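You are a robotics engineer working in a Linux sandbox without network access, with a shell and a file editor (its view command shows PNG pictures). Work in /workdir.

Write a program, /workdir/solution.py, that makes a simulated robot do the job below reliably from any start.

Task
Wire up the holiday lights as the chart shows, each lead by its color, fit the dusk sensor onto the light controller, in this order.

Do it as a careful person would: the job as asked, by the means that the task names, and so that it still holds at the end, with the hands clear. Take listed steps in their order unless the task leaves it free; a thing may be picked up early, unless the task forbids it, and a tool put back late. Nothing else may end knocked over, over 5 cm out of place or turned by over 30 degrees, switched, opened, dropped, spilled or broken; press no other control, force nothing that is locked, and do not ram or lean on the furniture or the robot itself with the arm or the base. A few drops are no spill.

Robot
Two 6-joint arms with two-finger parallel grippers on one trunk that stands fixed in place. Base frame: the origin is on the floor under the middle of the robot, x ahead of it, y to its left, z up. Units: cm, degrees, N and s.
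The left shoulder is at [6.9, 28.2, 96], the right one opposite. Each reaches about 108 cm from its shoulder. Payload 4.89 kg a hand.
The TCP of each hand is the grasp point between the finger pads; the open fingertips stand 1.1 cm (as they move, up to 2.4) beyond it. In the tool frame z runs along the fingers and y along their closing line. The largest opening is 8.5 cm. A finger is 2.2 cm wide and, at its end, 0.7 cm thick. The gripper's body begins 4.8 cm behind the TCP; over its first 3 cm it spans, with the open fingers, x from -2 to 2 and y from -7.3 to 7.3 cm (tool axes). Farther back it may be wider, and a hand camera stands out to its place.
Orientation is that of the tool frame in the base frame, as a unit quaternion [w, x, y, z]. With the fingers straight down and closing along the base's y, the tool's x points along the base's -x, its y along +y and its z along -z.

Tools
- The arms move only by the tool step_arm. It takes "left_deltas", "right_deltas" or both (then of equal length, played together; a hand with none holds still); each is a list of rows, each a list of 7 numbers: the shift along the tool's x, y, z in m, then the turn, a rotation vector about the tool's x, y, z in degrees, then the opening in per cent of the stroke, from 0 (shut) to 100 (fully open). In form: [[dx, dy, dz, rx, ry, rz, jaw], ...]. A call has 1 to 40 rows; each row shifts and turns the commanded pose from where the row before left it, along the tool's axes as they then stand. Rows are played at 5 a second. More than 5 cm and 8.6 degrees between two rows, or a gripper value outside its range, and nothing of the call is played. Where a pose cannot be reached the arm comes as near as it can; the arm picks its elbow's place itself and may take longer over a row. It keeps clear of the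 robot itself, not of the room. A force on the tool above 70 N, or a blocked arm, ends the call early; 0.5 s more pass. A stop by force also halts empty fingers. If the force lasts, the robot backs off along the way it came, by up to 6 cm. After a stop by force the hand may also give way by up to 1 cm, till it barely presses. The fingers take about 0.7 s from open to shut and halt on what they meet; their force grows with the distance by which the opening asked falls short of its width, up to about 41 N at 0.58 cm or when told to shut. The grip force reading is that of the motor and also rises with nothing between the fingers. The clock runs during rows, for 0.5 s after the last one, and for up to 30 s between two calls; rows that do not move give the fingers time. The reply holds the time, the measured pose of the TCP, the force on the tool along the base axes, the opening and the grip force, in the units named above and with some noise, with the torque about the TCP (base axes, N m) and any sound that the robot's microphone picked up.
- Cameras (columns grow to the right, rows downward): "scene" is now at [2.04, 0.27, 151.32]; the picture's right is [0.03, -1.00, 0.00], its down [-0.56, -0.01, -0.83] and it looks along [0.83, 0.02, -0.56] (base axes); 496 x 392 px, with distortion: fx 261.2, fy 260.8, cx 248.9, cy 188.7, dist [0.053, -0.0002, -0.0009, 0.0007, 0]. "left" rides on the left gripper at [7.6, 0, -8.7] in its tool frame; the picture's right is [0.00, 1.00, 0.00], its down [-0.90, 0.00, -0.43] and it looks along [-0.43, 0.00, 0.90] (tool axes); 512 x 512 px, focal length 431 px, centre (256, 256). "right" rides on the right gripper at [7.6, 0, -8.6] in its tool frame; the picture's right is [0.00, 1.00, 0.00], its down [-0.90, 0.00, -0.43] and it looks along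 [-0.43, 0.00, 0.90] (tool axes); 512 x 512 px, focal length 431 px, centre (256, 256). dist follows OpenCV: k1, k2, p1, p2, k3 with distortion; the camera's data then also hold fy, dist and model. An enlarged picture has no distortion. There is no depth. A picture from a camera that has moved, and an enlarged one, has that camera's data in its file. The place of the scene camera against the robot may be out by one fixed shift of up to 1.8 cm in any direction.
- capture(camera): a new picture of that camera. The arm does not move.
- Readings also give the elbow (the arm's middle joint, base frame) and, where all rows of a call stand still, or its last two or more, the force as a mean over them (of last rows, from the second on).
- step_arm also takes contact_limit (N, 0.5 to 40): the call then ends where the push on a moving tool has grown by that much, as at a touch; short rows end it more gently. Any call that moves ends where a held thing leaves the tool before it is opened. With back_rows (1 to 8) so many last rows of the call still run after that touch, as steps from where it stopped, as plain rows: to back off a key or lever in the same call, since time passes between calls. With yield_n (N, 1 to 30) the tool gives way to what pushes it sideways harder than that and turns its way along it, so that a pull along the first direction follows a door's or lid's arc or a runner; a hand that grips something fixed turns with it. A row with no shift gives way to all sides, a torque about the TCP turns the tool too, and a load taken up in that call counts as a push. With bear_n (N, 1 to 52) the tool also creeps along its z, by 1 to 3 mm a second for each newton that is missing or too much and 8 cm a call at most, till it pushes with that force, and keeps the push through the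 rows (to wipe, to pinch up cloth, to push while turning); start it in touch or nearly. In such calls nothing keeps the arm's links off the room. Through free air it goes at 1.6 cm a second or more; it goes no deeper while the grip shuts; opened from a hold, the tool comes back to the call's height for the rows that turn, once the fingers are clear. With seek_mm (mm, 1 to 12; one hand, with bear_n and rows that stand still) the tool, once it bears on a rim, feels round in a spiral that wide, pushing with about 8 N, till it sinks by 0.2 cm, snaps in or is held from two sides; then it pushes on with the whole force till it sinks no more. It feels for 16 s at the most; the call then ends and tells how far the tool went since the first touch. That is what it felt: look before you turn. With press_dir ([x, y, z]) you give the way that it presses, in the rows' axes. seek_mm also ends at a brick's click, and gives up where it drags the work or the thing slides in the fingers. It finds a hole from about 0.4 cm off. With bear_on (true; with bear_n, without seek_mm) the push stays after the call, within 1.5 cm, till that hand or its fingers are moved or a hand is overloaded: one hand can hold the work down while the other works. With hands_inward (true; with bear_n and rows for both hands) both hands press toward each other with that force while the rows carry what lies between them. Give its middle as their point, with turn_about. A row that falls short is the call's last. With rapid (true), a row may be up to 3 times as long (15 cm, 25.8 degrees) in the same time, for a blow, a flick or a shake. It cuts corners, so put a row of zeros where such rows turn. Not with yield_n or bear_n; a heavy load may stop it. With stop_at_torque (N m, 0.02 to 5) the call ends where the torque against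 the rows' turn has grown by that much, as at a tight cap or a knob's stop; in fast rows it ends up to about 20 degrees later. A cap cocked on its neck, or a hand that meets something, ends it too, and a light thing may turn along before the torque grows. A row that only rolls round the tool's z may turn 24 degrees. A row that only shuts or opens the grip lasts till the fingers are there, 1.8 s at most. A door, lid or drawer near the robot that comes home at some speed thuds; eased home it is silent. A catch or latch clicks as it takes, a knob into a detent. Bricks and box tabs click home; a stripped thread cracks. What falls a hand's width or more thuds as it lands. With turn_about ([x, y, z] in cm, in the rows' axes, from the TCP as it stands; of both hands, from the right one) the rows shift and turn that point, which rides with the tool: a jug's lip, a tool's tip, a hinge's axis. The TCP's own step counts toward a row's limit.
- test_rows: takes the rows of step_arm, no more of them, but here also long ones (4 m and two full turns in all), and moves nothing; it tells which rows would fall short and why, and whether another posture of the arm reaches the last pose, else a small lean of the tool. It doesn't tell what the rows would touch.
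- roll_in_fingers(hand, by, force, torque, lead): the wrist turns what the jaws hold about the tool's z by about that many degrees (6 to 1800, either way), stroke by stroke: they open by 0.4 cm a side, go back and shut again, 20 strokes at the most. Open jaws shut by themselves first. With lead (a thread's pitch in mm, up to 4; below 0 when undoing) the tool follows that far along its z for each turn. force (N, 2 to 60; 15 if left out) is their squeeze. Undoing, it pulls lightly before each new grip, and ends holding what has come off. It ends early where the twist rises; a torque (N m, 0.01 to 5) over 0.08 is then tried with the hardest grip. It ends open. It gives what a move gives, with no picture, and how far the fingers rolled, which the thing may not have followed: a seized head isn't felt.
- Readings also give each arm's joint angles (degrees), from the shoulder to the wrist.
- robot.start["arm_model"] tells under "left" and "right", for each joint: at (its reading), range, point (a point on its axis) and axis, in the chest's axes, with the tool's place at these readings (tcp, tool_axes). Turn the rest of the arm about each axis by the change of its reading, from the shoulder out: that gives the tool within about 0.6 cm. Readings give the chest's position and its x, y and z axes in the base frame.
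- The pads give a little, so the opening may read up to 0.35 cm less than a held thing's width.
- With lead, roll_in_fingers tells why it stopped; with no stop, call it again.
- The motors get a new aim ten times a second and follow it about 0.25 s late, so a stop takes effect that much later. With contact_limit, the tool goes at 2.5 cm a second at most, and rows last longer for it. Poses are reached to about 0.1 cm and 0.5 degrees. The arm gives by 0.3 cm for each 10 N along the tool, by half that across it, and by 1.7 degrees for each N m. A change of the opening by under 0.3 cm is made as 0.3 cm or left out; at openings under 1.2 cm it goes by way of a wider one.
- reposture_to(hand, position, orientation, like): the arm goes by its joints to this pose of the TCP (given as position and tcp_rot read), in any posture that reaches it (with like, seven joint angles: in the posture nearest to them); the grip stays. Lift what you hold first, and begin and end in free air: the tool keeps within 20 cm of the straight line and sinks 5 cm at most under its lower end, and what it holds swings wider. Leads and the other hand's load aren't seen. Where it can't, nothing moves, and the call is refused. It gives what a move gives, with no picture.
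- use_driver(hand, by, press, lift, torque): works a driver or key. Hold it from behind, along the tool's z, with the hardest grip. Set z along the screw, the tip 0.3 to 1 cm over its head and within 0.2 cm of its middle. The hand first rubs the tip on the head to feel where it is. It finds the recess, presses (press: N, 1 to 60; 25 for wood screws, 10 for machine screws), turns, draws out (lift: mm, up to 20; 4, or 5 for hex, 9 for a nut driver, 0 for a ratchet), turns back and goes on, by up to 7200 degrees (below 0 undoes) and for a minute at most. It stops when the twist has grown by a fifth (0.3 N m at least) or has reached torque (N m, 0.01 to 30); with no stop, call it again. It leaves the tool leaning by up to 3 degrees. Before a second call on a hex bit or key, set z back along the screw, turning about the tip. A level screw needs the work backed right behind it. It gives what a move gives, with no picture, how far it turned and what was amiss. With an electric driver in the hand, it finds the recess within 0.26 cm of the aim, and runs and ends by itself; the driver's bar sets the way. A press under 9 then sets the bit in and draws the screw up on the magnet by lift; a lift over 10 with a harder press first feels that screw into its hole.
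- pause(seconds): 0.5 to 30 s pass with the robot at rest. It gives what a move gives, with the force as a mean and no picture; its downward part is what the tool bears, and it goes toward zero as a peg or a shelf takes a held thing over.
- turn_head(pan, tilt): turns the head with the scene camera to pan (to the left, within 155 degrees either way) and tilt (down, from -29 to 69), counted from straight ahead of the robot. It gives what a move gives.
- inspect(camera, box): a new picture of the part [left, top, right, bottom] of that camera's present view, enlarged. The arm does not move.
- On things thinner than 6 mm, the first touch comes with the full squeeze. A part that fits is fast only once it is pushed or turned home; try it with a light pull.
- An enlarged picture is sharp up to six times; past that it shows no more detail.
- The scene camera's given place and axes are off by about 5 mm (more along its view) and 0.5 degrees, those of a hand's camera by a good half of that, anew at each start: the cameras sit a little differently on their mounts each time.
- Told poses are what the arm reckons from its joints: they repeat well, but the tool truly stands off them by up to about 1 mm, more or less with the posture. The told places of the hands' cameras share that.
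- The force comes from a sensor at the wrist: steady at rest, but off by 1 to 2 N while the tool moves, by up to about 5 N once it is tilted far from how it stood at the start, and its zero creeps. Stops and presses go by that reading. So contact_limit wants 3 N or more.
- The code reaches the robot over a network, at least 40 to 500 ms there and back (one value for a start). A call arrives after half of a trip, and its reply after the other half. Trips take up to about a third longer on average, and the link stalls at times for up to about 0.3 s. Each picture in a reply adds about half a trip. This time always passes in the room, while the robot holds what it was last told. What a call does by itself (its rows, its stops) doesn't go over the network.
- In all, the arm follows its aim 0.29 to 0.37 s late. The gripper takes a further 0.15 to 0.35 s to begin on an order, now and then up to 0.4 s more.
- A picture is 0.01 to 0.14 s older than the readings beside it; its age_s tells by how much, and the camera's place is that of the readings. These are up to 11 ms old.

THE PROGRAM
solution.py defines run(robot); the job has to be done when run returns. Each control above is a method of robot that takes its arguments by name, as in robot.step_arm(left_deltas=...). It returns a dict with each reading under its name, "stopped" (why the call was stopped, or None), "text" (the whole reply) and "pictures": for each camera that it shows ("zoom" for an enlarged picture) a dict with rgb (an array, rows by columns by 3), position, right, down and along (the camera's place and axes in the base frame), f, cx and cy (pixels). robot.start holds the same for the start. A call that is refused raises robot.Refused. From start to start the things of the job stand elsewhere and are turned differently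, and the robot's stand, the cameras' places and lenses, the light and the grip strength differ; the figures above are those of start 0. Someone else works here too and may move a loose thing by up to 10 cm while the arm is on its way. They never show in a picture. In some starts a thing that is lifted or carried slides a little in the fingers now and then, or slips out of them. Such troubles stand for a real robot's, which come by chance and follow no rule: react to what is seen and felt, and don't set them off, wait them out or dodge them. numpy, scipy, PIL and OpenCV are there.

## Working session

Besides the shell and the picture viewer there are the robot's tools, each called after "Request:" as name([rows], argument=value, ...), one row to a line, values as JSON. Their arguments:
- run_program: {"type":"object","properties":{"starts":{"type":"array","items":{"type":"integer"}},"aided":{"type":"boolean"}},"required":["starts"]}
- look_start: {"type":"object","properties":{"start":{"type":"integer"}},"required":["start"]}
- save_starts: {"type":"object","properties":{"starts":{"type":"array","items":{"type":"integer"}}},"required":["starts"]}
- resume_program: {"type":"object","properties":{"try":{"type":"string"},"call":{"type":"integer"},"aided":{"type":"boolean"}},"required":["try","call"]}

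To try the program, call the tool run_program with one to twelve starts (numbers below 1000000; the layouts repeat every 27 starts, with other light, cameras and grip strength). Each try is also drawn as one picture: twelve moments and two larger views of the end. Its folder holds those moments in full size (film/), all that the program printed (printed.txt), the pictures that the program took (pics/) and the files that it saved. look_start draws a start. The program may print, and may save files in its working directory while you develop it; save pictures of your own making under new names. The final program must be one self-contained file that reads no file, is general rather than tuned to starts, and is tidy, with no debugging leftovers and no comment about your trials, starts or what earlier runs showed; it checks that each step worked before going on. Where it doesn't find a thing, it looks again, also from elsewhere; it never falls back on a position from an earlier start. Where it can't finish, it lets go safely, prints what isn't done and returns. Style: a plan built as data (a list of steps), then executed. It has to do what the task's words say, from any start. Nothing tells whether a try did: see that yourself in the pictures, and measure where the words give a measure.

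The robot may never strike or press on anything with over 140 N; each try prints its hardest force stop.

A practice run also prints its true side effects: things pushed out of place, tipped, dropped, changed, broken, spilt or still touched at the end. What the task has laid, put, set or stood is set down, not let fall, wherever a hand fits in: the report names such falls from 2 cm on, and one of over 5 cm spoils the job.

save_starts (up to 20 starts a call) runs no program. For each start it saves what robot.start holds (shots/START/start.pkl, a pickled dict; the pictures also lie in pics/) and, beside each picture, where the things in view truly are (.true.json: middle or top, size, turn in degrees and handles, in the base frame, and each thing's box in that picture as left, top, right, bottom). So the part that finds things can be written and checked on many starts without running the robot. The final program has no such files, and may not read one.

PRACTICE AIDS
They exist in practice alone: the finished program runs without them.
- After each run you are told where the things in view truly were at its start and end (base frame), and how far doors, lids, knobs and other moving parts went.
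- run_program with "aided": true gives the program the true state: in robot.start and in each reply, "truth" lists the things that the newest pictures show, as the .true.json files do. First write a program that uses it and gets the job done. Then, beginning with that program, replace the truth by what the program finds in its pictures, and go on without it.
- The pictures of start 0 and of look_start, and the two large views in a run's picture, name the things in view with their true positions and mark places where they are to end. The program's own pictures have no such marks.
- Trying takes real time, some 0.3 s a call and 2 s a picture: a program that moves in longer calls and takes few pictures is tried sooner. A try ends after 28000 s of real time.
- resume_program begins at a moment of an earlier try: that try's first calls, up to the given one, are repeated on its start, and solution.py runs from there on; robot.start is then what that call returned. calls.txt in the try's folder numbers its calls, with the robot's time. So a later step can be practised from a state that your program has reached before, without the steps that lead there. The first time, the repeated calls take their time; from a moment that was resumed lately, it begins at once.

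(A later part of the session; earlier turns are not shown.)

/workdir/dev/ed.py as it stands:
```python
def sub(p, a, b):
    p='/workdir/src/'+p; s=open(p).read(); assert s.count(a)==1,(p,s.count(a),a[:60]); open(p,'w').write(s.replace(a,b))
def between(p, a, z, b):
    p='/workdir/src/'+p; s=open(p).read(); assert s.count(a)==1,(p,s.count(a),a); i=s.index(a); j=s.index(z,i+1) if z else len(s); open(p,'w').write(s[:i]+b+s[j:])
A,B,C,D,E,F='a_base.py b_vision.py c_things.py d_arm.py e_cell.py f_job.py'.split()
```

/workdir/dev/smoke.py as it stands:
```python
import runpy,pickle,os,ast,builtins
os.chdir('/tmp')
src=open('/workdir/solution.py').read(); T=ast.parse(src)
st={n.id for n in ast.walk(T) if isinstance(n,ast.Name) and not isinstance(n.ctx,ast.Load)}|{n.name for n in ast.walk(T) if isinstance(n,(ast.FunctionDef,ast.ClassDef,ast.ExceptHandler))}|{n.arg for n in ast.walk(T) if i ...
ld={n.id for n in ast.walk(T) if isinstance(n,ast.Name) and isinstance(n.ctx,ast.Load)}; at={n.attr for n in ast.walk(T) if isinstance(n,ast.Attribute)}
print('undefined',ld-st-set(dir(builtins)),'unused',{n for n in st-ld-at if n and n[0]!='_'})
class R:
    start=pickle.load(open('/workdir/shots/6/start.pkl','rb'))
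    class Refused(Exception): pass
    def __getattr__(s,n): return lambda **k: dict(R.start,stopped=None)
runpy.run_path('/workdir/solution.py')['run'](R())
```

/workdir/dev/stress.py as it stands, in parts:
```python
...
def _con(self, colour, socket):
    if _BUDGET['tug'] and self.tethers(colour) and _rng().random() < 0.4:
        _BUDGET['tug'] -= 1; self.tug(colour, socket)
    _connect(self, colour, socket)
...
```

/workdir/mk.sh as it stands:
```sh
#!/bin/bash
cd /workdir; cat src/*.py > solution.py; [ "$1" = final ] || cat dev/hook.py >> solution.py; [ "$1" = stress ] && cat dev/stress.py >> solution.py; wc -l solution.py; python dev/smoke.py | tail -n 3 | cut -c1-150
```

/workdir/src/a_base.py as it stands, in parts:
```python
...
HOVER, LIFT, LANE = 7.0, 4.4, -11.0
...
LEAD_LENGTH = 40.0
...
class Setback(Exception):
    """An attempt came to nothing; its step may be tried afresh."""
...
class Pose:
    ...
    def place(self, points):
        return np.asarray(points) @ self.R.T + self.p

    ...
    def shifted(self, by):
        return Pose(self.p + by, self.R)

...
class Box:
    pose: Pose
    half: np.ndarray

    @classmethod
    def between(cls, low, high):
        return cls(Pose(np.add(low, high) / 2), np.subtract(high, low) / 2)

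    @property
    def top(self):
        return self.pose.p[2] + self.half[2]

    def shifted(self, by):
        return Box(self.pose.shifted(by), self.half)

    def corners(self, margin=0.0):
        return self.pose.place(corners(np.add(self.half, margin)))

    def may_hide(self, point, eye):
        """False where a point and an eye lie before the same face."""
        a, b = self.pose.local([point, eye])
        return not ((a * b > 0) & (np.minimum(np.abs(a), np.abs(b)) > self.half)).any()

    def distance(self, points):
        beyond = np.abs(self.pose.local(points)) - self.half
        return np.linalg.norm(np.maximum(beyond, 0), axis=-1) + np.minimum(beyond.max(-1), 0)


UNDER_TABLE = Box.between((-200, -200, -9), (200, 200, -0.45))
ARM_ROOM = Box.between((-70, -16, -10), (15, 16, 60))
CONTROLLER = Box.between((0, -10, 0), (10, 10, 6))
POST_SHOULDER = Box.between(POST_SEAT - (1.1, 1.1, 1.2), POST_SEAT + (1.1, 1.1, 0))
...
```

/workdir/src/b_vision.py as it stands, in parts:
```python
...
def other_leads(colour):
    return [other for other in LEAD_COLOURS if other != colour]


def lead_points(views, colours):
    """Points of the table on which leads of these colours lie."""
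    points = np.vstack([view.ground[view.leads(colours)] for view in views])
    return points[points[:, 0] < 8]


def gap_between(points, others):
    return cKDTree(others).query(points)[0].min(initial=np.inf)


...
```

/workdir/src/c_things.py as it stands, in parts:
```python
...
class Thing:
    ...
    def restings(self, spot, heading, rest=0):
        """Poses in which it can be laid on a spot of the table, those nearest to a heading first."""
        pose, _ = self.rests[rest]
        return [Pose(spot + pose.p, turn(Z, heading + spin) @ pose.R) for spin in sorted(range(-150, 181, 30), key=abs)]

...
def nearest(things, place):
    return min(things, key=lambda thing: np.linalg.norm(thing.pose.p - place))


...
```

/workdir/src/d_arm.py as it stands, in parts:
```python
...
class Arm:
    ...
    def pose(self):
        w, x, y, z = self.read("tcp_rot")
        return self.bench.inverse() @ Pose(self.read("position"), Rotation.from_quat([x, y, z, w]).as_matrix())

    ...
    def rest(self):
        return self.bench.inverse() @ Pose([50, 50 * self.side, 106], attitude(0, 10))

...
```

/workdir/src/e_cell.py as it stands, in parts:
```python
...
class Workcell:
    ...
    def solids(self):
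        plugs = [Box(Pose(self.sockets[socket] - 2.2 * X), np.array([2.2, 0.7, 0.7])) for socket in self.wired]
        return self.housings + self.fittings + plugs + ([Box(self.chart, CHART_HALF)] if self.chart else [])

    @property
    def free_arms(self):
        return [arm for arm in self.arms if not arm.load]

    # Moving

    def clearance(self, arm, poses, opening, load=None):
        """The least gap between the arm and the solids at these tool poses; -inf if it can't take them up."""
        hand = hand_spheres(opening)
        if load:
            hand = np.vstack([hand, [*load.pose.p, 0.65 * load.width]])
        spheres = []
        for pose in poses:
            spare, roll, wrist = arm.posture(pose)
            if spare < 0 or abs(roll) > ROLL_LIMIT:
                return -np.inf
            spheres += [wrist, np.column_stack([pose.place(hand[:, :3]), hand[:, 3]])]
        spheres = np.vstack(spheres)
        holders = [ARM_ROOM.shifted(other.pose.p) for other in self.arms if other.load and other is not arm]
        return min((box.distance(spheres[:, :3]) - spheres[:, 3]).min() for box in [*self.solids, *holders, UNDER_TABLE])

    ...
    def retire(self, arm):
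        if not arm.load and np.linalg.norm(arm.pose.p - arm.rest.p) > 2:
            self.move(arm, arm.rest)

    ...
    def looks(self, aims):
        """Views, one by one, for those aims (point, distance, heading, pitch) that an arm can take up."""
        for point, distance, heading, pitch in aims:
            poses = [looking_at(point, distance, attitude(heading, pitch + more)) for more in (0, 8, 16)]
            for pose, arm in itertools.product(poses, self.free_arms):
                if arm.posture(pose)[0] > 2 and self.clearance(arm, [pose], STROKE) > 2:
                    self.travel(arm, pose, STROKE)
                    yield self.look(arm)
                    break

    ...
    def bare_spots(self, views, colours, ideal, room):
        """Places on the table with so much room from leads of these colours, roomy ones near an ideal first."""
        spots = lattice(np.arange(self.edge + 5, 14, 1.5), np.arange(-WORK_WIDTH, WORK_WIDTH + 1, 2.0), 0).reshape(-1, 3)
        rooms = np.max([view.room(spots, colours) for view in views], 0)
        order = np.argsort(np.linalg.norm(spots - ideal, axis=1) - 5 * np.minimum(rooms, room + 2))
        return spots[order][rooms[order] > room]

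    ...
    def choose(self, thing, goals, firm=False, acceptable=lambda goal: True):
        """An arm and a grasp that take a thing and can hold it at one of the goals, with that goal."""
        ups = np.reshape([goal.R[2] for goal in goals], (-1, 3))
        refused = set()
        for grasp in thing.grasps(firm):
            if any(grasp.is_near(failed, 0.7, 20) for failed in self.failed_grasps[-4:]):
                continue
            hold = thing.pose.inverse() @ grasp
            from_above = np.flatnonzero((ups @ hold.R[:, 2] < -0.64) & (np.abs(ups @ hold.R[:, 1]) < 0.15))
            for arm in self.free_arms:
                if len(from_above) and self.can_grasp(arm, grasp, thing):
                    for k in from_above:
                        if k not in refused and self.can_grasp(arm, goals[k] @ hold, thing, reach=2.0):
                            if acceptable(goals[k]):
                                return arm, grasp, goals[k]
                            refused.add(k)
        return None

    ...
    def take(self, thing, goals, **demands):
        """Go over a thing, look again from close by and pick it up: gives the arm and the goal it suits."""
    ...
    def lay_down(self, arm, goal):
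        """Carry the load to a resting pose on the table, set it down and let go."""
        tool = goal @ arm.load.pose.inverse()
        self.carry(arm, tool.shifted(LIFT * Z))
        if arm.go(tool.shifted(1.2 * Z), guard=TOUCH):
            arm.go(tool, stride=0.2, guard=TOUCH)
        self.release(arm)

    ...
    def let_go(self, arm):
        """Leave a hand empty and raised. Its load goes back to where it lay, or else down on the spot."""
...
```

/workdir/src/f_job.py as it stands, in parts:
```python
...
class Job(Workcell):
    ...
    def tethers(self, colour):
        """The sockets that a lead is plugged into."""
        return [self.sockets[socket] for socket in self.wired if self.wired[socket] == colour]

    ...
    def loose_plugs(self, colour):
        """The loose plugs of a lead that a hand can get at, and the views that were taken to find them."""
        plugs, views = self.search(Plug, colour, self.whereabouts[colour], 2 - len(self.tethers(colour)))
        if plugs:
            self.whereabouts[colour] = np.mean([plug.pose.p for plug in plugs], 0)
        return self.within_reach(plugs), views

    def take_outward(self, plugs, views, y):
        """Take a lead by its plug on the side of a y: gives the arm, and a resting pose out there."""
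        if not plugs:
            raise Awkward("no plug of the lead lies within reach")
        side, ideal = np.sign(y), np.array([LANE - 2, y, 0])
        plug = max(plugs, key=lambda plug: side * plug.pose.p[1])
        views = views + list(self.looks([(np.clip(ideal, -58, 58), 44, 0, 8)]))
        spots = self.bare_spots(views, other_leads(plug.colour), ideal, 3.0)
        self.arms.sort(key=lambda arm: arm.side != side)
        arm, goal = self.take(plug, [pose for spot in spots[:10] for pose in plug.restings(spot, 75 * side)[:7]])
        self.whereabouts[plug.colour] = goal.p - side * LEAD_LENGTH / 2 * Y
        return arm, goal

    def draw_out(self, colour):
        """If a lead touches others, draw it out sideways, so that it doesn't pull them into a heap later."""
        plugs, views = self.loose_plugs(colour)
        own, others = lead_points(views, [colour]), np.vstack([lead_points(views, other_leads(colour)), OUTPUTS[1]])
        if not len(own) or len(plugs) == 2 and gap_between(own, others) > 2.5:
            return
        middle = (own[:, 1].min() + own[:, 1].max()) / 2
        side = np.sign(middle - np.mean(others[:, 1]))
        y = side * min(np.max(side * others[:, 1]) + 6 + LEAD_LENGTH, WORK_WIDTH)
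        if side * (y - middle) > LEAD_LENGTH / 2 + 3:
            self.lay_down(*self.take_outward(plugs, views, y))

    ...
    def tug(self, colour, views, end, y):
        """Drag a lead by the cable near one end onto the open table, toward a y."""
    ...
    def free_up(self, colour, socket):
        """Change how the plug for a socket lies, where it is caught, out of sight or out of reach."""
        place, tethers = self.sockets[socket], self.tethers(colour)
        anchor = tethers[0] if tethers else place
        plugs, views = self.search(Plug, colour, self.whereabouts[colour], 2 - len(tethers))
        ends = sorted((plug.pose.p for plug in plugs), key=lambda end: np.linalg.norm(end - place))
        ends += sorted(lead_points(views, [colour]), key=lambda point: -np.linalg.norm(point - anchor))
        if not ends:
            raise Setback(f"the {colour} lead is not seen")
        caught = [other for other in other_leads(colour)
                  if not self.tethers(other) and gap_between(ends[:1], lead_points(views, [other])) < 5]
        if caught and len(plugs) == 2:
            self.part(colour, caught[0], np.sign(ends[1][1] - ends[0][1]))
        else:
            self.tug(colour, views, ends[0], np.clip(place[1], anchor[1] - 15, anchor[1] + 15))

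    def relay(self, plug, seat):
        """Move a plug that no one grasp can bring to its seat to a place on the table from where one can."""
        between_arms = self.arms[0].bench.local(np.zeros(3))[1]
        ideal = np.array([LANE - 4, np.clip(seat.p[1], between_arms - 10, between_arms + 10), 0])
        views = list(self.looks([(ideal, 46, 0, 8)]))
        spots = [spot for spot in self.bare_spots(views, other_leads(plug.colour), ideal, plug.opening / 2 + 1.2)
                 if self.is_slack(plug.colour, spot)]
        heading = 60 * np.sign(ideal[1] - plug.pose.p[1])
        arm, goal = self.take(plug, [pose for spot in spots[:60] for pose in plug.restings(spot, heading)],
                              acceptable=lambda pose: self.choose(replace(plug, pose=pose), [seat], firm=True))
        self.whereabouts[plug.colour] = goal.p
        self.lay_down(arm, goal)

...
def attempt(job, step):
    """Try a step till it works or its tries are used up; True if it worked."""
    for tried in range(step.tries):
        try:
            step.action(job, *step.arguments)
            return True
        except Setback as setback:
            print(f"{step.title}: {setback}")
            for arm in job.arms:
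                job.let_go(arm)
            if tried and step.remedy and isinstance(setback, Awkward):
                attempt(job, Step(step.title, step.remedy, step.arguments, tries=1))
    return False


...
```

View /workdir/pics/a.png

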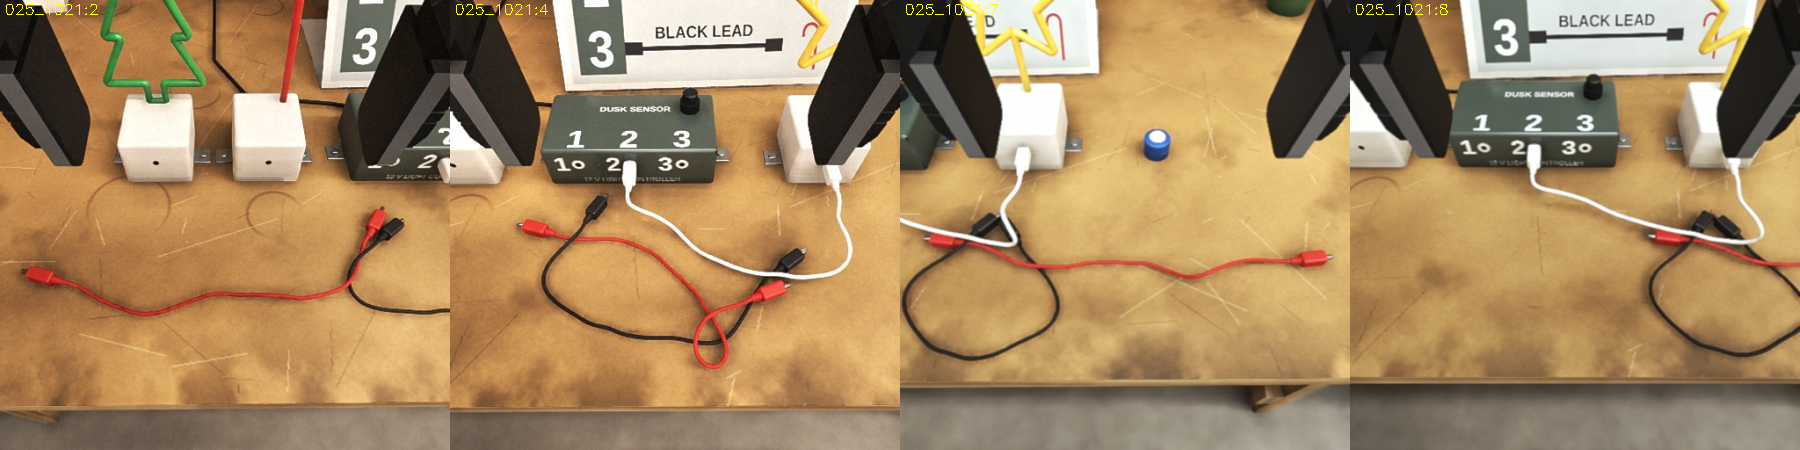

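```bash
cd /workdir/dev && cat > /tmp/e5.py <<'EOF'
from ed import *
between(E,'''    @property
    def free_arms''','    # Moving','')
sub(E,'''        holders = [ARM_ROOM.shifted(other.pose.p) for other in self.arms if other.load and other is not arm]
''','')
sub(E,'[*self.solids, *holders, UNDER_TABLE]','self.solids + [UNDER_TABLE]')
sub(A,'''ARM_ROOM = Box.between((-70, -16, -10), (15, 16, 60))
''','')
sub(E,'if not arm.load and np.linalg.norm(arm.pose.p - arm.rest.p)','if np.linalg.norm(arm.pose.p - arm.rest.p)')
sub(E,'product(poses, self.free_arms)','product(poses, self.arms)')
sub(E,'in self.free_arms:','in self.arms:')
sub(F,'''            for arm in job.arms:
                job.let_go(arm)
''','''            job.let_go(job.arms[0])
''')
between(F,'    def take_outward','    def draw_out','''    def lay_along(self, plug, views, y):
        """Carry a plug along the lane, and lay it on bare table near a y."""
        side, ideal = np.sign(y - plug.pose.p[1]), np.array([LANE - 2, y, 0])
        views = views + list(self.looks([(np.clip(ideal, -58, 58), 44, 0, 8)]))
        spots = self.bare_spots(views, other_leads(plug.colour), ideal, 3.0)
        arm, goal = self.take(plug, [pose for spot in spots[:10] for pose in plug.restings(spot, 75 * side)[:7]])
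        self.lay_down(arm, goal)
        self.whereabouts[plug.colour] = goal.p - side * LEAD_LENGTH / 2 * Y

''')
sub(F,'if not len(own) or len(plugs) == 2','if not plugs or not len(own) or len(plugs) == 2')
between(F,'''            self.lay_down(*self.take_outward(plugs, views, y))''','    def tug','''            self.lay_along(max(plugs, key=lambda plug: side * plug.pose.p[1]), views, y)

    def unwind(self, caught, free, views):
        """Turn a lead end for end, its free plug first, which undoes a turn round another lead."""
        y = caught.pose.p[1]
        half = np.sign(free.pose.p[1] - y) * (LEAD_LENGTH / 2 + 3)
        self.lay_along(free, views, y - half)
        plugs, views = self.loose_plugs(caught.colour)
        if len(plugs) == 2:
            self.lay_along(nearest(plugs, caught.pose.p), views, y + half)

''')
between(F,'''        ends = sorted((plug.pose.p for plug in plugs)''','    def relay','''        plugs.sort(key=lambda plug: np.linalg.norm(plug.pose.p - place))
        ends = [plug.pose.p for plug in plugs]
        ends += sorted(lead_points(views, [colour]), key=lambda point: -np.linalg.norm(point - anchor))
        if not ends:
            raise Setback(f"the {colour} lead is not seen")
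        if len(plugs) == 2 and any(gap_between(ends[:1], lead_points(views, [other])) < 5
                                   for other in other_leads(colour) if not self.tethers(other)):
            self.unwind(*plugs, views)
        else:
            self.tug(colour, views, ends[0], np.clip(place[1], anchor[1] - 15, anchor[1] + 15))

''')
EOF
PYTHONPATH=. python /tmp/e5.py; cd ..; sed -i "s/_wrap(Job, 'part'.*/_wrap(Job, 'unwind', before=lambda s, *a: _log('SETBACK unwind'))/" dev/hook.py; sed -i 's/self.tug(colour, socket)/self.free_up(colour, socket)/' dev/stress.py; ./mk.sh
```

```text
1559 solution.py
undefined set() unused set()
Not done: calibrate the left hand; calibrate the right hand; survey the bench; m
```

```bash
cd /workdir; ls; wc -l src/*; cat mk.sh; cat src/a_base.py
```

```text
__pycache__
dev
mk.sh
montage.py
pics
runs
shots
solution.py
src
start0
  227 src/a_base.py
  304 src/b_vision.py
  210 src/c_things.py
  131 src/d_arm.py
  296 src/e_cell.py
  318 src/f_job.py
 1486 total
#!/bin/bash
cd /workdir; cat src/*.py > solution.py; [ "$1" = final ] || cat dev/hook.py >> solution.py; [ "$1" = stress ] && cat dev/stress.py >> solution.py; wc -l solution.py; python dev/smoke.py | tail -n 3 | cut -c1-150
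"""Wire the holiday lights as the chart shows, then fit the dusk sensor.

Each hand camera is first calibrated on the controller's sockets. From then on all places are in
the bench frame: the origin lies on the table under the middle socket, x points into the sockets,
y to the left and z up. Units are cm, degrees and N.
"""
import itertools
from collections.abc import Callable
from contextlib import suppress
from dataclasses import dataclass, field, replace
from functools import cached_property

import cv2
import numpy as np
from scipy.optimize import least_squares
from scipy.spatial import cKDTree
from scipy.spatial.transform import Rotation
from scipy.special import expit

X, Y, Z = np.eye(3)

# The hand, in the tool frame.
STROKE = 8.5
CAMERA_PLACE = np.array([7.6, 0.0, -8.7])
CAMERA_AXIS = np.array([-0.43, 0.0, 0.903])

# The arm: where the left one's first two axes meet, and its lengths from there to the TCP.
SHOULDER = np.array([6.0, 42.0, 96.0])
ARM_LENGTH, ARM_OFFSET, WRIST_LENGTH, HAND_LENGTH = 81.5, 13.3, 10.0, 24.2
WRIST_RADIUS = 5.4
ROLL_LIMIT = 170.0
STIFFNESS = 40.0

# Ways of working: heights, the x of the lane for carrying leads, and forces.
HOVER, LIFT, LANE = 7.0, 4.4, -11.0
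TOUCH, CARRY_GUARD, TEST_PULL, FIRM_PUSH = 4.0, 7.0, 2.0, 52.0
CALIBRATION_VIEWS = [(34, 0, 30, 0), (22, 12, 15, 0), (20, -15, 45, 0), (22, -40, 22, 0), (26, -5, 25, -25)]

# How far before and behind the sockets things are looked for, and how far to the sides they are put.
TABLE_DEPTH, WORK_WIDTH = 45.0, 66.0

# The controller.
SOCKET_HEIGHT = 3.8
OUTPUTS = np.array([[0.0, y, SOCKET_HEIGHT] for y in (6.0, 0.0, -6.0)])
POST_SEAT = np.array([7.0, -7.0, 7.2])
POST_LENGTH = 1.2

# The leads. A plug's frame lies in the middle of its body, with x along the pin.
LEAD_COLOURS = ("red", "white", "black")
LEAD_LENGTH = 40.0
CABLE_WIDTH = 0.4
PLUG_HALF = np.array([1.4, 0.7, 0.7])
PIN_LENGTH = 1.0

# The dusk sensor. Its frame lies in the middle of its blue body, with z through the dome.
SENSOR_RADIUS = 1.7
SENSOR_HALF = 1.4
SENSOR_SEAT, SENSOR_TOP = POST_SEAT + SENSOR_HALF * Z, POST_SEAT + 2 * SENSOR_HALF * Z

# The lights, by the colour that they and their pictures on the chart have.
LIGHTS = {"tree": "green", "star": "yellow", "cane": "red"}
HUES = {"green": (-0.85, -0.53), "yellow": (0.15, -0.99), "red": (1.0, 0.0)}

# Their wire figures, as upright slabs: half the width, the foot and the top of each.
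ORNAMENTS = {"tree": [(1.0, 7, 9), (6.5, 8.5, 28)], "cane": [(3.0, 7, 10), (7.0, 10, 28)],
             "star": [(0.8, 7, 12), (4.4, 11.2, 13), (4.0, 13, 16.5), (7.0, 16.5, 26)]}

# The chart, from the middle of its sheet: the rows' heights, and the columns of drawn plugs and of lights.
CHART_HALF = np.array([0.5, 21.0, 14.85])
CHART_HEIGHT, CHART_LEAN = 13.55, 29.5
CHART_ROWS = (5.75, -1.85, -9.45)
CHART_PLUGS, CHART_ICONS = -9.5, -15.0


class Setback(Exception):
    """An attempt came to nothing; its step may be tried afresh."""


class Awkward(Setback):
    """A thing can't be taken as it lies."""


# ---------------------------------------------------------------------------------------- geometry

def unit(v):
    return v / np.linalg.norm(v, axis=-1, keepdims=True)


def turn(axis, degrees=1.0):
    return Rotation.from_rotvec(np.radians(degrees) * np.asarray(axis, float)).as_matrix()


def bearing(v):
    return np.degrees(np.arctan2(v[1], v[0]))


def attitude(heading=0.0, pitch=0.0, lean=0.0):
    """Tool axes: fingers down, pitched forward, leant to the left, then turned to a heading."""
    return turn(Z, heading) @ turn(X, lean) @ turn(Y, -pitch) @ np.diag([-1.0, 1.0, -1.0])


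def corners(half):
    return np.array(list(itertools.product((-1, 1), repeat=3))) * half


def ring(radius, level, count=16):
    angles = np.linspace(0, 2 * np.pi, count, endpoint=False)
    return np.column_stack([radius * np.cos(angles), radius * np.sin(angles), np.full(count, level)])


def turned(*profile):
    """Points on a body of revolution about z, given by radii and their levels."""
    return np.vstack([ring(radius, level) for radius, level in profile])


def lattice(xs, ys, zs):
    """Points at all combinations of the coordinates, one of which is a single value."""
    return np.stack(np.meshgrid(xs, ys, zs, indexing="ij"), -1).squeeze().astype(float)


@dataclass
class Pose:
    p: np.ndarray = field(default_factory=lambda: np.zeros(3))
    R: np.ndarray = field(default_factory=lambda: np.eye(3))

    def __post_init__(self):
        self.p = np.asarray(self.p, float)

    def __matmul__(self, other):
        return Pose(self.place(other.p), self.R @ other.R)

    def place(self, points):
        return np.asarray(points) @ self.R.T + self.p

    def local(self, points):
        return (np.asarray(points) - self.p) @ self.R

    def inverse(self):
        return Pose(-self.R.T @ self.p, self.R.T)

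    def twist(self):
        return Rotation.from_matrix(self.R).as_rotvec(degrees=True)

    def shifted(self, by):
        return Pose(self.p + by, self.R)

    def backed(self, distance):
        return self.shifted(-distance * self.R[:, 2])

    def is_near(self, other, distance, degrees):
        change = self.inverse() @ other
        return np.linalg.norm(change.p) < distance and np.linalg.norm(change.twist()) < degrees

    def way_to(self, other, stride, swing=8.0):
        """Evenly spaced poses that lead to another pose, that one included."""
        shift = other.p - self.p
        twist = (self.inverse() @ other).twist()
        count = int(max(np.linalg.norm(shift) / stride, np.linalg.norm(twist) / swing)) + 1
        return [Pose(self.p + shift * k / count, self.R @ turn(twist, k / count)) for k in range(1, count + 1)]


@dataclass
class Box:
    pose: Pose
    half: np.ndarray

    @classmethod
    def between(cls, low, high):
        return cls(Pose(np.add(low, high) / 2), np.subtract(high, low) / 2)

    @property
    def top(self):
        return self.pose.p[2] + self.half[2]

    def shifted(self, by):
        return Box(self.pose.shifted(by), self.half)

    def corners(self, margin=0.0):
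        return self.pose.place(corners(np.add(self.half, margin)))

    def may_hide(self, point, eye):
        """False where a point and an eye lie before the same face."""
        a, b = self.pose.local([point, eye])
        return not ((a * b > 0) & (np.minimum(np.abs(a), np.abs(b)) > self.half)).any()

    def distance(self, points):
        beyond = np.abs(self.pose.local(points)) - self.half
        return np.linalg.norm(np.maximum(beyond, 0), axis=-1) + np.minimum(beyond.max(-1), 0)


UNDER_TABLE = Box.between((-200, -200, -9), (200, 200, -0.45))
CONTROLLER = Box.between((0, -10, 0), (10, 10, 6))
POST_SHOULDER = Box.between(POST_SEAT - (1.1, 1.1, 1.2), POST_SEAT + (1.1, 1.1, 0))
CONTROLLER_FITTINGS = (Box.between((3.8, -12.4, 0), (6.2, 12.4, 0.5)), Box(Pose(POST_SEAT), np.array([0.8, 0.8, POST_LENGTH])))
LIGHT_BASE = Box.between((0, -4, 0), (9, 4, 7))
LIGHT_FLANGE = Box.between((3.3, -6.4, 0), (5.7, 6.4, 0.5))


def ornament(light):
    return [Box.between((6.45, -half, low), (7.55, half, high)) for half, low, high in ORNAMENTS[light]]


def looking_at(point, distance, axes):
    """The tool pose that has a point in the middle of the hand camera's picture."""
    return Pose(point - axes @ (CAMERA_PLACE + distance * CAMERA_AXIS), axes)


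def fingertip(opening):
    """How far the fingertips stand beyond the TCP: they swing on links."""
    return 1.1 + 0.925 * (np.sqrt(5.715 ** 2 - (opening / 2 - 0.5) ** 2) - 4.31)


def hand_spheres(opening):
    """The hand as spheres (x, y, z, radius) in the tool frame."""
    y, tip = opening / 2, fingertip(opening)
    quarter = [(0.8, y + 0.35, tip - 0.33, 0.35), (0.45, y + 0.7, tip - 1.3, 0.7), (0.45, y + 0.7, tip - 2.3, 0.7),
               (0.45, y + 0.7, tip - 3.3, 0.7), (0.9, y + 0.8, -2.3, 1.0), (0.55, y + 2.7, -3.1, 0.85),
               (0.55, y / 2 + 4.4, -5.3, 0.9), (0.55, 6.1, -7.5, 0.85), (0, 2.3, -4.2, 1.9), (0, 1.8, -6.3, 1.95),
               (0, 2.6, -8.3, 1.95), (0, 2.0, -10.5, 1.9), (2.2, 1.0, -11.3, 1.5)]
    mirrored = [(a * x, b * y, z, r) for x, y, z, r in quarter for a in (-1, 1) for b in (-1, 1)]
    barrel = [(0, 0, z, 3.9) for z in np.arange(-13.5, -28, -2.25)]
    connector = [(-4.6, y, z, 0.9) for y in (-0.8, 0.8) for z in (-8.9, -10.9)]
    camera = [(8.1, 0, -9.8, 1.95), (5.3, 0, -11.2, 0.9)]
    return np.array(mirrored + barrel + connector + camera)
```

```bash
cd /workdir; cat src/f_job.py
```

```text
# --------------------------------------------------------------------------------------------- job

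class Job(Workcell):
    """The steps of the job. Each looks afresh, so that it can be tried again after a setback."""

    def __init__(self, robot):
        super().__init__(robot)
        self.runs = {}  # for each lead's colour, the two sockets that the chart gives it
        self.whereabouts = {}

    def calibrate(self, name):
        """Find the controller with a hand's camera, and measure both from several sides."""
        arm = next(arm for arm in self.arms if arm.name == name)
        for y in (5, -15, 25):
            if "controller" not in self.whereabouts:
                self.travel(arm, Pose([62, arm.side * y, 97], attitude(0, 30)))
                if found := find_outputs(self.look(arm)):
                    self.whereabouts["controller"] = found[1]
        if "controller" not in self.whereabouts:
            raise Setback("the controller is not seen")
        sightings = []
        for distance, heading, pitch, lean in CALIBRATION_VIEWS:
            middle = sightings[-1][2] if sightings else self.whereabouts.pop("controller")
            pose = looking_at(middle, distance, attitude(arm.side * heading, pitch, arm.side * lean))
            if arm.posture(pose)[0] < 1:
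                continue
            self.travel(arm, pose)
            view = self.look(arm)
            if found := find_outputs(view):
                sightings.append((view, *found))
            elif not sightings:
                break
        if len(sightings) < len(CALIBRATION_VIEWS) - 1:
            raise Setback("the controller's sockets are not seen from enough sides")
        arm.mount, arm.bench = fit_calibration(sightings)
        self.whereabouts["controller"] = arm.bench.place(OUTPUTS[1])

    def survey(self):
        """Find the lights and the table's edge, and note roughly where the leads lie."""
        self.housings, self.fittings = [CONTROLLER], list(CONTROLLER_FITTINGS)
        aims = [([-6, y, 0], 44, 0, 12) for y in (28, 0, -28)] + [([0, y, 4], 34, 0, 25) for y in range(-50, 51, 20)]
        views, lights = [], {}
        for view in self.looks(aims):
            views.append(view)
            lights = find_lights(view) | lights
            if len(views) >= 3 and len(lights) == len(LIGHTS):
                break
        else:
            raise Setback("not all lights are seen")
        self.sockets |= lights
        self.edge = np.median([find_edge(view) for view in views[:3]]) + 0.4
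        for light, socket in lights.items():
            self.housings.append(LIGHT_BASE.shifted(socket[1] * Y))
            self.fittings += [box.shifted(socket[1] * Y) for box in [LIGHT_FLANGE, *ornament(light)]]
        views = [replace(view, solids=self.solids, edge=self.edge) for view in views]
        for colour in LEAD_COLOURS:
            points = lead_points(views, [colour])
            self.whereabouts[colour] = np.median(points, 0) if len(points) else np.zeros(3)

    def measure_socket(self, light):
        """Place a light's socket exactly, from straight ahead."""
        for view in self.looks((self.sockets[light], distance, 0, pitch) for distance, pitch in ((22, 25), (28, 35))):
            if light in (found := find_lights(view)):
                self.sockets[light] = np.array([0, found[light][1], SOCKET_HEIGHT])
                return
        raise Setback(f"the {light}'s socket is not seen")

    def study_chart(self):
        """Find where the chart stands and read its rows."""
        self.chart = None
        aims = [([29, y, 19], 52, heading, 35) for y in (0, -10, 10) for heading in (0, -15, 15)]
        for view in self.looks(aims):
            if (chart := find_chart(replace(view, solids=self.housings))) and (rows := read_chart(view, chart)):
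                self.chart = chart
                self.runs = {colour: (f"output {k}", light) for k, (colour, light) in enumerate(rows, 1)}
                return
        raise Setback("the chart can't be read")

    def clear_the_lane(self):
        """If the sensor lies where cables will be drawn, put it aside."""
        views = list(self.looks(([-4, y, 0], 44, 0, 8) for y in (-36, -8)))
        for sensor in distinct(self.find(Sensor, "blue", views))[:1]:
            self.whereabouts["blue"] = sensor.pose.p
            if sensor.pose.p[0] < 0 or gap_between([sensor.pose.p], lead_points(views, LEAD_COLOURS)) < 5:
                self.set_aside(sensor)

    def set_aside(self, sensor):
        """Put the sensor beyond the last light: upright, or else lying so that the next grasp can right it."""
        ideal = np.array([6, min(socket[1] for socket in self.sockets.values()) - 18, 0])
        spots = self.bare_spots(list(self.looks([(ideal - 8 * X, 44, 0, 8)])), LEAD_COLOURS, ideal, 4.0)[:3]
        for rest, heading, choices in ((0, 0, 12), (1, 180, 3), (1, 180, 12)):
            goals = [pose for spot in spots for pose in sensor.restings(spot, heading, rest)[:choices]]
            if self.choose(sensor, goals):
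                break
        self.lay_down(*self.take(sensor, goals))
        self.whereabouts["blue"] = ideal

    def tethers(self, colour):
        """The sockets that a lead is plugged into."""
        return [self.sockets[socket] for socket in self.wired if self.wired[socket] == colour]

    def is_slack(self, colour, spot, tail=0.0):
        """Whether a lead easily gets to a spot with a tail of some length to spare."""
        return all(8 < np.linalg.norm(spot - tether) < LEAD_LENGTH - 10 - tail for tether in self.tethers(colour))

    def loose_plugs(self, colour):
        """The loose plugs of a lead that a hand can get at, and the views that were taken to find them."""
        plugs, views = self.search(Plug, colour, self.whereabouts[colour], 2 - len(self.tethers(colour)))
        if plugs:
            self.whereabouts[colour] = np.mean([plug.pose.p for plug in plugs], 0)
        return self.within_reach(plugs), views

    def lay_along(self, plug, views, y):
        """Carry a plug along the lane, and lay it on bare table near a y."""
        side, ideal = np.sign(y - plug.pose.p[1]), np.array([LANE - 2, y, 0])
        views = views + list(self.looks([(np.clip(ideal, -58, 58), 44, 0, 8)]))
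        spots = self.bare_spots(views, other_leads(plug.colour), ideal, 3.0)
        arm, goal = self.take(plug, [pose for spot in spots[:10] for pose in plug.restings(spot, 75 * side)[:7]])
        self.lay_down(arm, goal)
        self.whereabouts[plug.colour] = goal.p - side * LEAD_LENGTH / 2 * Y

    def draw_out(self, colour):
        """If a lead touches others, draw it out sideways, so that it doesn't pull them into a heap later."""
        plugs, views = self.loose_plugs(colour)
        own, others = lead_points(views, [colour]), np.vstack([lead_points(views, other_leads(colour)), OUTPUTS[1]])
        if not plugs or not len(own) or len(plugs) == 2 and gap_between(own, others) > 2.5:
            return
        middle = (own[:, 1].min() + own[:, 1].max()) / 2
        side = np.sign(middle - np.mean(others[:, 1]))
        y = side * min(np.max(side * others[:, 1]) + 6 + LEAD_LENGTH, WORK_WIDTH)
        if side * (y - middle) > LEAD_LENGTH / 2 + 3:
            self.lay_along(max(plugs, key=lambda plug: side * plug.pose.p[1]), views, y)

    def unwind(self, caught, free, views):
        """Turn a lead end for end, its free plug first, which undoes a turn round another lead."""
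        y = caught.pose.p[1]
        half = np.sign(free.pose.p[1] - y) * (LEAD_LENGTH / 2 + 3)
        self.lay_along(free, views, y - half)
        plugs, views = self.loose_plugs(caught.colour)
        if len(plugs) == 2:
            self.lay_along(nearest(plugs, caught.pose.p), views, y + half)

    def tug(self, colour, views, end, y):
        """Drag a lead by the cable near one end onto the open table, toward a y."""
        stretches = self.within_reach(distinct(self.find(Cable, colour, views)))
        if not stretches:
            raise Setback(f"no stretch of the {colour} lead lies free")
        stretch = nearest(stretches, end)
        tail = np.linalg.norm(stretch.pose.p - end)
        ideal = np.array([LANE + 4 * np.sign(LANE - end[0]), y, 0])
        views = views + list(self.looks([(ideal, 46, 0, 8)]))
        spots = [spot for spot in self.bare_spots(views, other_leads(colour), ideal, 2.0)
                 if np.linalg.norm(spot - end) > tail + 8 and self.is_slack(colour, spot, tail)]
        heading = bearing(stretch.pose.R[:, 0])
        self.lay_down(*self.take(stretch, [pose for spot in spots[:20] for pose in stretch.restings(spot, heading)]))
        self.whereabouts[colour] = ideal

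    def free_up(self, colour, socket):
        """Change how the plug for a socket lies, where it is caught, out of sight or out of reach."""
        place, tethers = self.sockets[socket], self.tethers(colour)
        anchor = tethers[0] if tethers else place
        plugs, views = self.search(Plug, colour, self.whereabouts[colour], 2 - len(tethers))
        plugs.sort(key=lambda plug: np.linalg.norm(plug.pose.p - place))
        ends = [plug.pose.p for plug in plugs]
        ends += sorted(lead_points(views, [colour]), key=lambda point: -np.linalg.norm(point - anchor))
        if not ends:
            raise Setback(f"the {colour} lead is not seen")
        if len(plugs) == 2 and any(gap_between(ends[:1], lead_points(views, [other])) < 5
                                   for other in other_leads(colour) if not self.tethers(other)):
            self.unwind(*plugs, views)
        else:
            self.tug(colour, views, ends[0], np.clip(place[1], anchor[1] - 15, anchor[1] + 15))

    def relay(self, plug, seat):
        """Move a plug that no one grasp can bring to its seat to a place on the table from where one can."""
        between_arms = self.arms[0].bench.local(np.zeros(3))[1]
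        ideal = np.array([LANE - 4, np.clip(seat.p[1], between_arms - 10, between_arms + 10), 0])
        views = list(self.looks([(ideal, 46, 0, 8)]))
        spots = [spot for spot in self.bare_spots(views, other_leads(plug.colour), ideal, plug.opening / 2 + 1.2)
                 if self.is_slack(plug.colour, spot)]
        heading = 60 * np.sign(ideal[1] - plug.pose.p[1])
        arm, goal = self.take(plug, [pose for spot in spots[:60] for pose in plug.restings(spot, heading)],
                              acceptable=lambda pose: self.choose(replace(plug, pose=pose), [seat], firm=True))
        self.whereabouts[plug.colour] = goal.p
        self.lay_down(arm, goal)

    def connect(self, colour, socket):
        """Push the nearest loose plug of a lead into a socket."""
        seat = Pose(self.sockets[socket] - PLUG_HALF[0] * X)
        for _ in range(3):
            plugs, _ = self.loose_plugs(colour)
            if not plugs:
                raise Awkward(f"no {colour} plug lies within reach")
            plug = nearest(plugs, seat.p)
            if self.choose(plug, [seat], firm=True):
                break
            self.relay(plug, seat)
        else:
            raise Setback(f"no arm brings the {colour} plug to {socket}")
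        arm, _ = self.take(plug, [seat], firm=True)
        self.enter(arm, seat)
        if not self.push_home(arm):
            arm.go(arm.pose.shifted(-2.5 * X), stride=0.3)
            raise Setback(f"the {colour} plug did not go home")
        self.wired[socket] = colour
        self.release(arm)

    def check_wiring(self):
        """Look at every socket, and connect again what has come out."""
        for socket, colour in sorted(self.wired.items(), key=lambda item: -self.sockets[item[0]][1]):
            if any(is_empty(view, self.sockets[socket]) for view in self.looks([(self.sockets[socket], 28, 0, 22)])):
                del self.wired[socket]
                self.whereabouts[colour] = self.sockets[socket]
        for colour, run in self.runs.items():
            for socket in run:
                if socket not in self.wired:
                    self.connect(colour, socket)

    def locate_sensor(self):
        sensors, _ = self.search(Sensor, "blue", self.whereabouts.get("blue", POST_SEAT - 20 * Y))
        if not sensors:
            raise Setback("the sensor is not seen")
        self.whereabouts["blue"] = sensors[0].pose.p
        return sensors[0]

    def put_on(self, sensor):
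        """Bring the sensor onto its post and push; True if it is fast."""
        seats = [Pose(SENSOR_SEAT, turn(Z, spin)) for spin in sorted(range(-165, 181, 15), key=abs)]
        for _ in range(4):
            if not sensor.on_post and self.choose(sensor, seats, firm=True):
                break
            self.set_aside(sensor)
            sensor = self.locate_sensor()
        arm, seat = self.take(sensor, seats, firm=True)
        self.enter(arm, seat)
        self.whereabouts["blue"] = SENSOR_SEAT
        fast = self.push_home(arm)
        self.release(arm)
        return fast or self.press_down(SENSOR_TOP)

    def fit_sensor(self):
        """Snap the sensor onto its post, and look that it sits there."""
        sensor = self.locate_sensor()
        if not (sensor.on_post and self.press_down(SENSOR_TOP) or self.put_on(sensor)):
            raise Setback("the sensor did not snap on")
        if not any(seen.on_post for seen in self.look_closer(Sensor("blue", Pose(SENSOR_SEAT)))):
            raise Setback("the sensor is not on its post")


# -------------------------------------------------------------------------------------------- plan

@dataclass
class Step:
    """An action of the job. Its remedy is for things that keep lying awkwardly; an optional step may be left out."""
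    title: str
    action: Callable
    arguments: tuple = ()
    tries: int = 3
    remedy: Callable | None = None
    optional: bool = False


PREPARATION = [
    *(Step(f"calibrate the {name} hand", Job.calibrate, (name,)) for name in ("left", "right")),
    Step("survey the bench", Job.survey),
    *(Step(f"measure the {light}'s socket", Job.measure_socket, (light,)) for light in ("star", "cane", "tree")),
    Step("read the chart", Job.study_chart),
]


def plan_from_chart(job):
    """The leads one by one, those that cross the fewest others first, and then the sensor."""
    spans = {colour: sorted(job.sockets[socket][1] for socket in run) for colour, run in job.runs.items()}

    def awkwardness(colour):
        low, high = spans[colour]
        return sum(a < high and low < b for a, b in spans.values()), high - low

    plan = [Step("put the sensor out of the way", Job.clear_the_lane, tries=5, optional=True)]
    for colour in sorted(job.runs, key=awkwardness):
        plan.append(Step(f"draw the {colour} lead free", Job.draw_out, (colour,), optional=True))
        plan += [Step(f"plug the {colour} lead into {socket}", Job.connect, (colour, socket), 8, Job.free_up)
                 for socket in job.runs[colour]]
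    return plan + [Step("check the wiring", Job.check_wiring), Step("fit the dusk sensor", Job.fit_sensor, tries=8)]


def attempt(job, step):
    """Try a step till it works or its tries are used up; True if it worked."""
    for tried in range(step.tries):
        try:
            step.action(job, *step.arguments)
            return True
        except Setback as setback:
            print(f"{step.title}: {setback}")
            job.let_go(job.arms[0])
            if tried and step.remedy and isinstance(setback, Awkward):
                attempt(job, Step(step.title, step.remedy, step.arguments, tries=1))
    return False


def execute(job, plan):
    """Carry out steps in their order; gives the titles of those that are left undone."""
    for done, step in enumerate(plan):
        if not attempt(job, step) and not step.optional:
            return [left.title for left in plan[done:] if not left.optional]
    return []


def run(robot):
    job = Job(robot)
    if undone := execute(job, PREPARATION):
        undone += ["wire the lights", "fit the dusk sensor"]
    else:
        undone = execute(job, plan_from_chart(job))
    for arm in job.arms:
        with suppress(Setback):
            job.retire(arm)
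    print("Not done: " + "; ".join(undone) if undone else "Done.")
```

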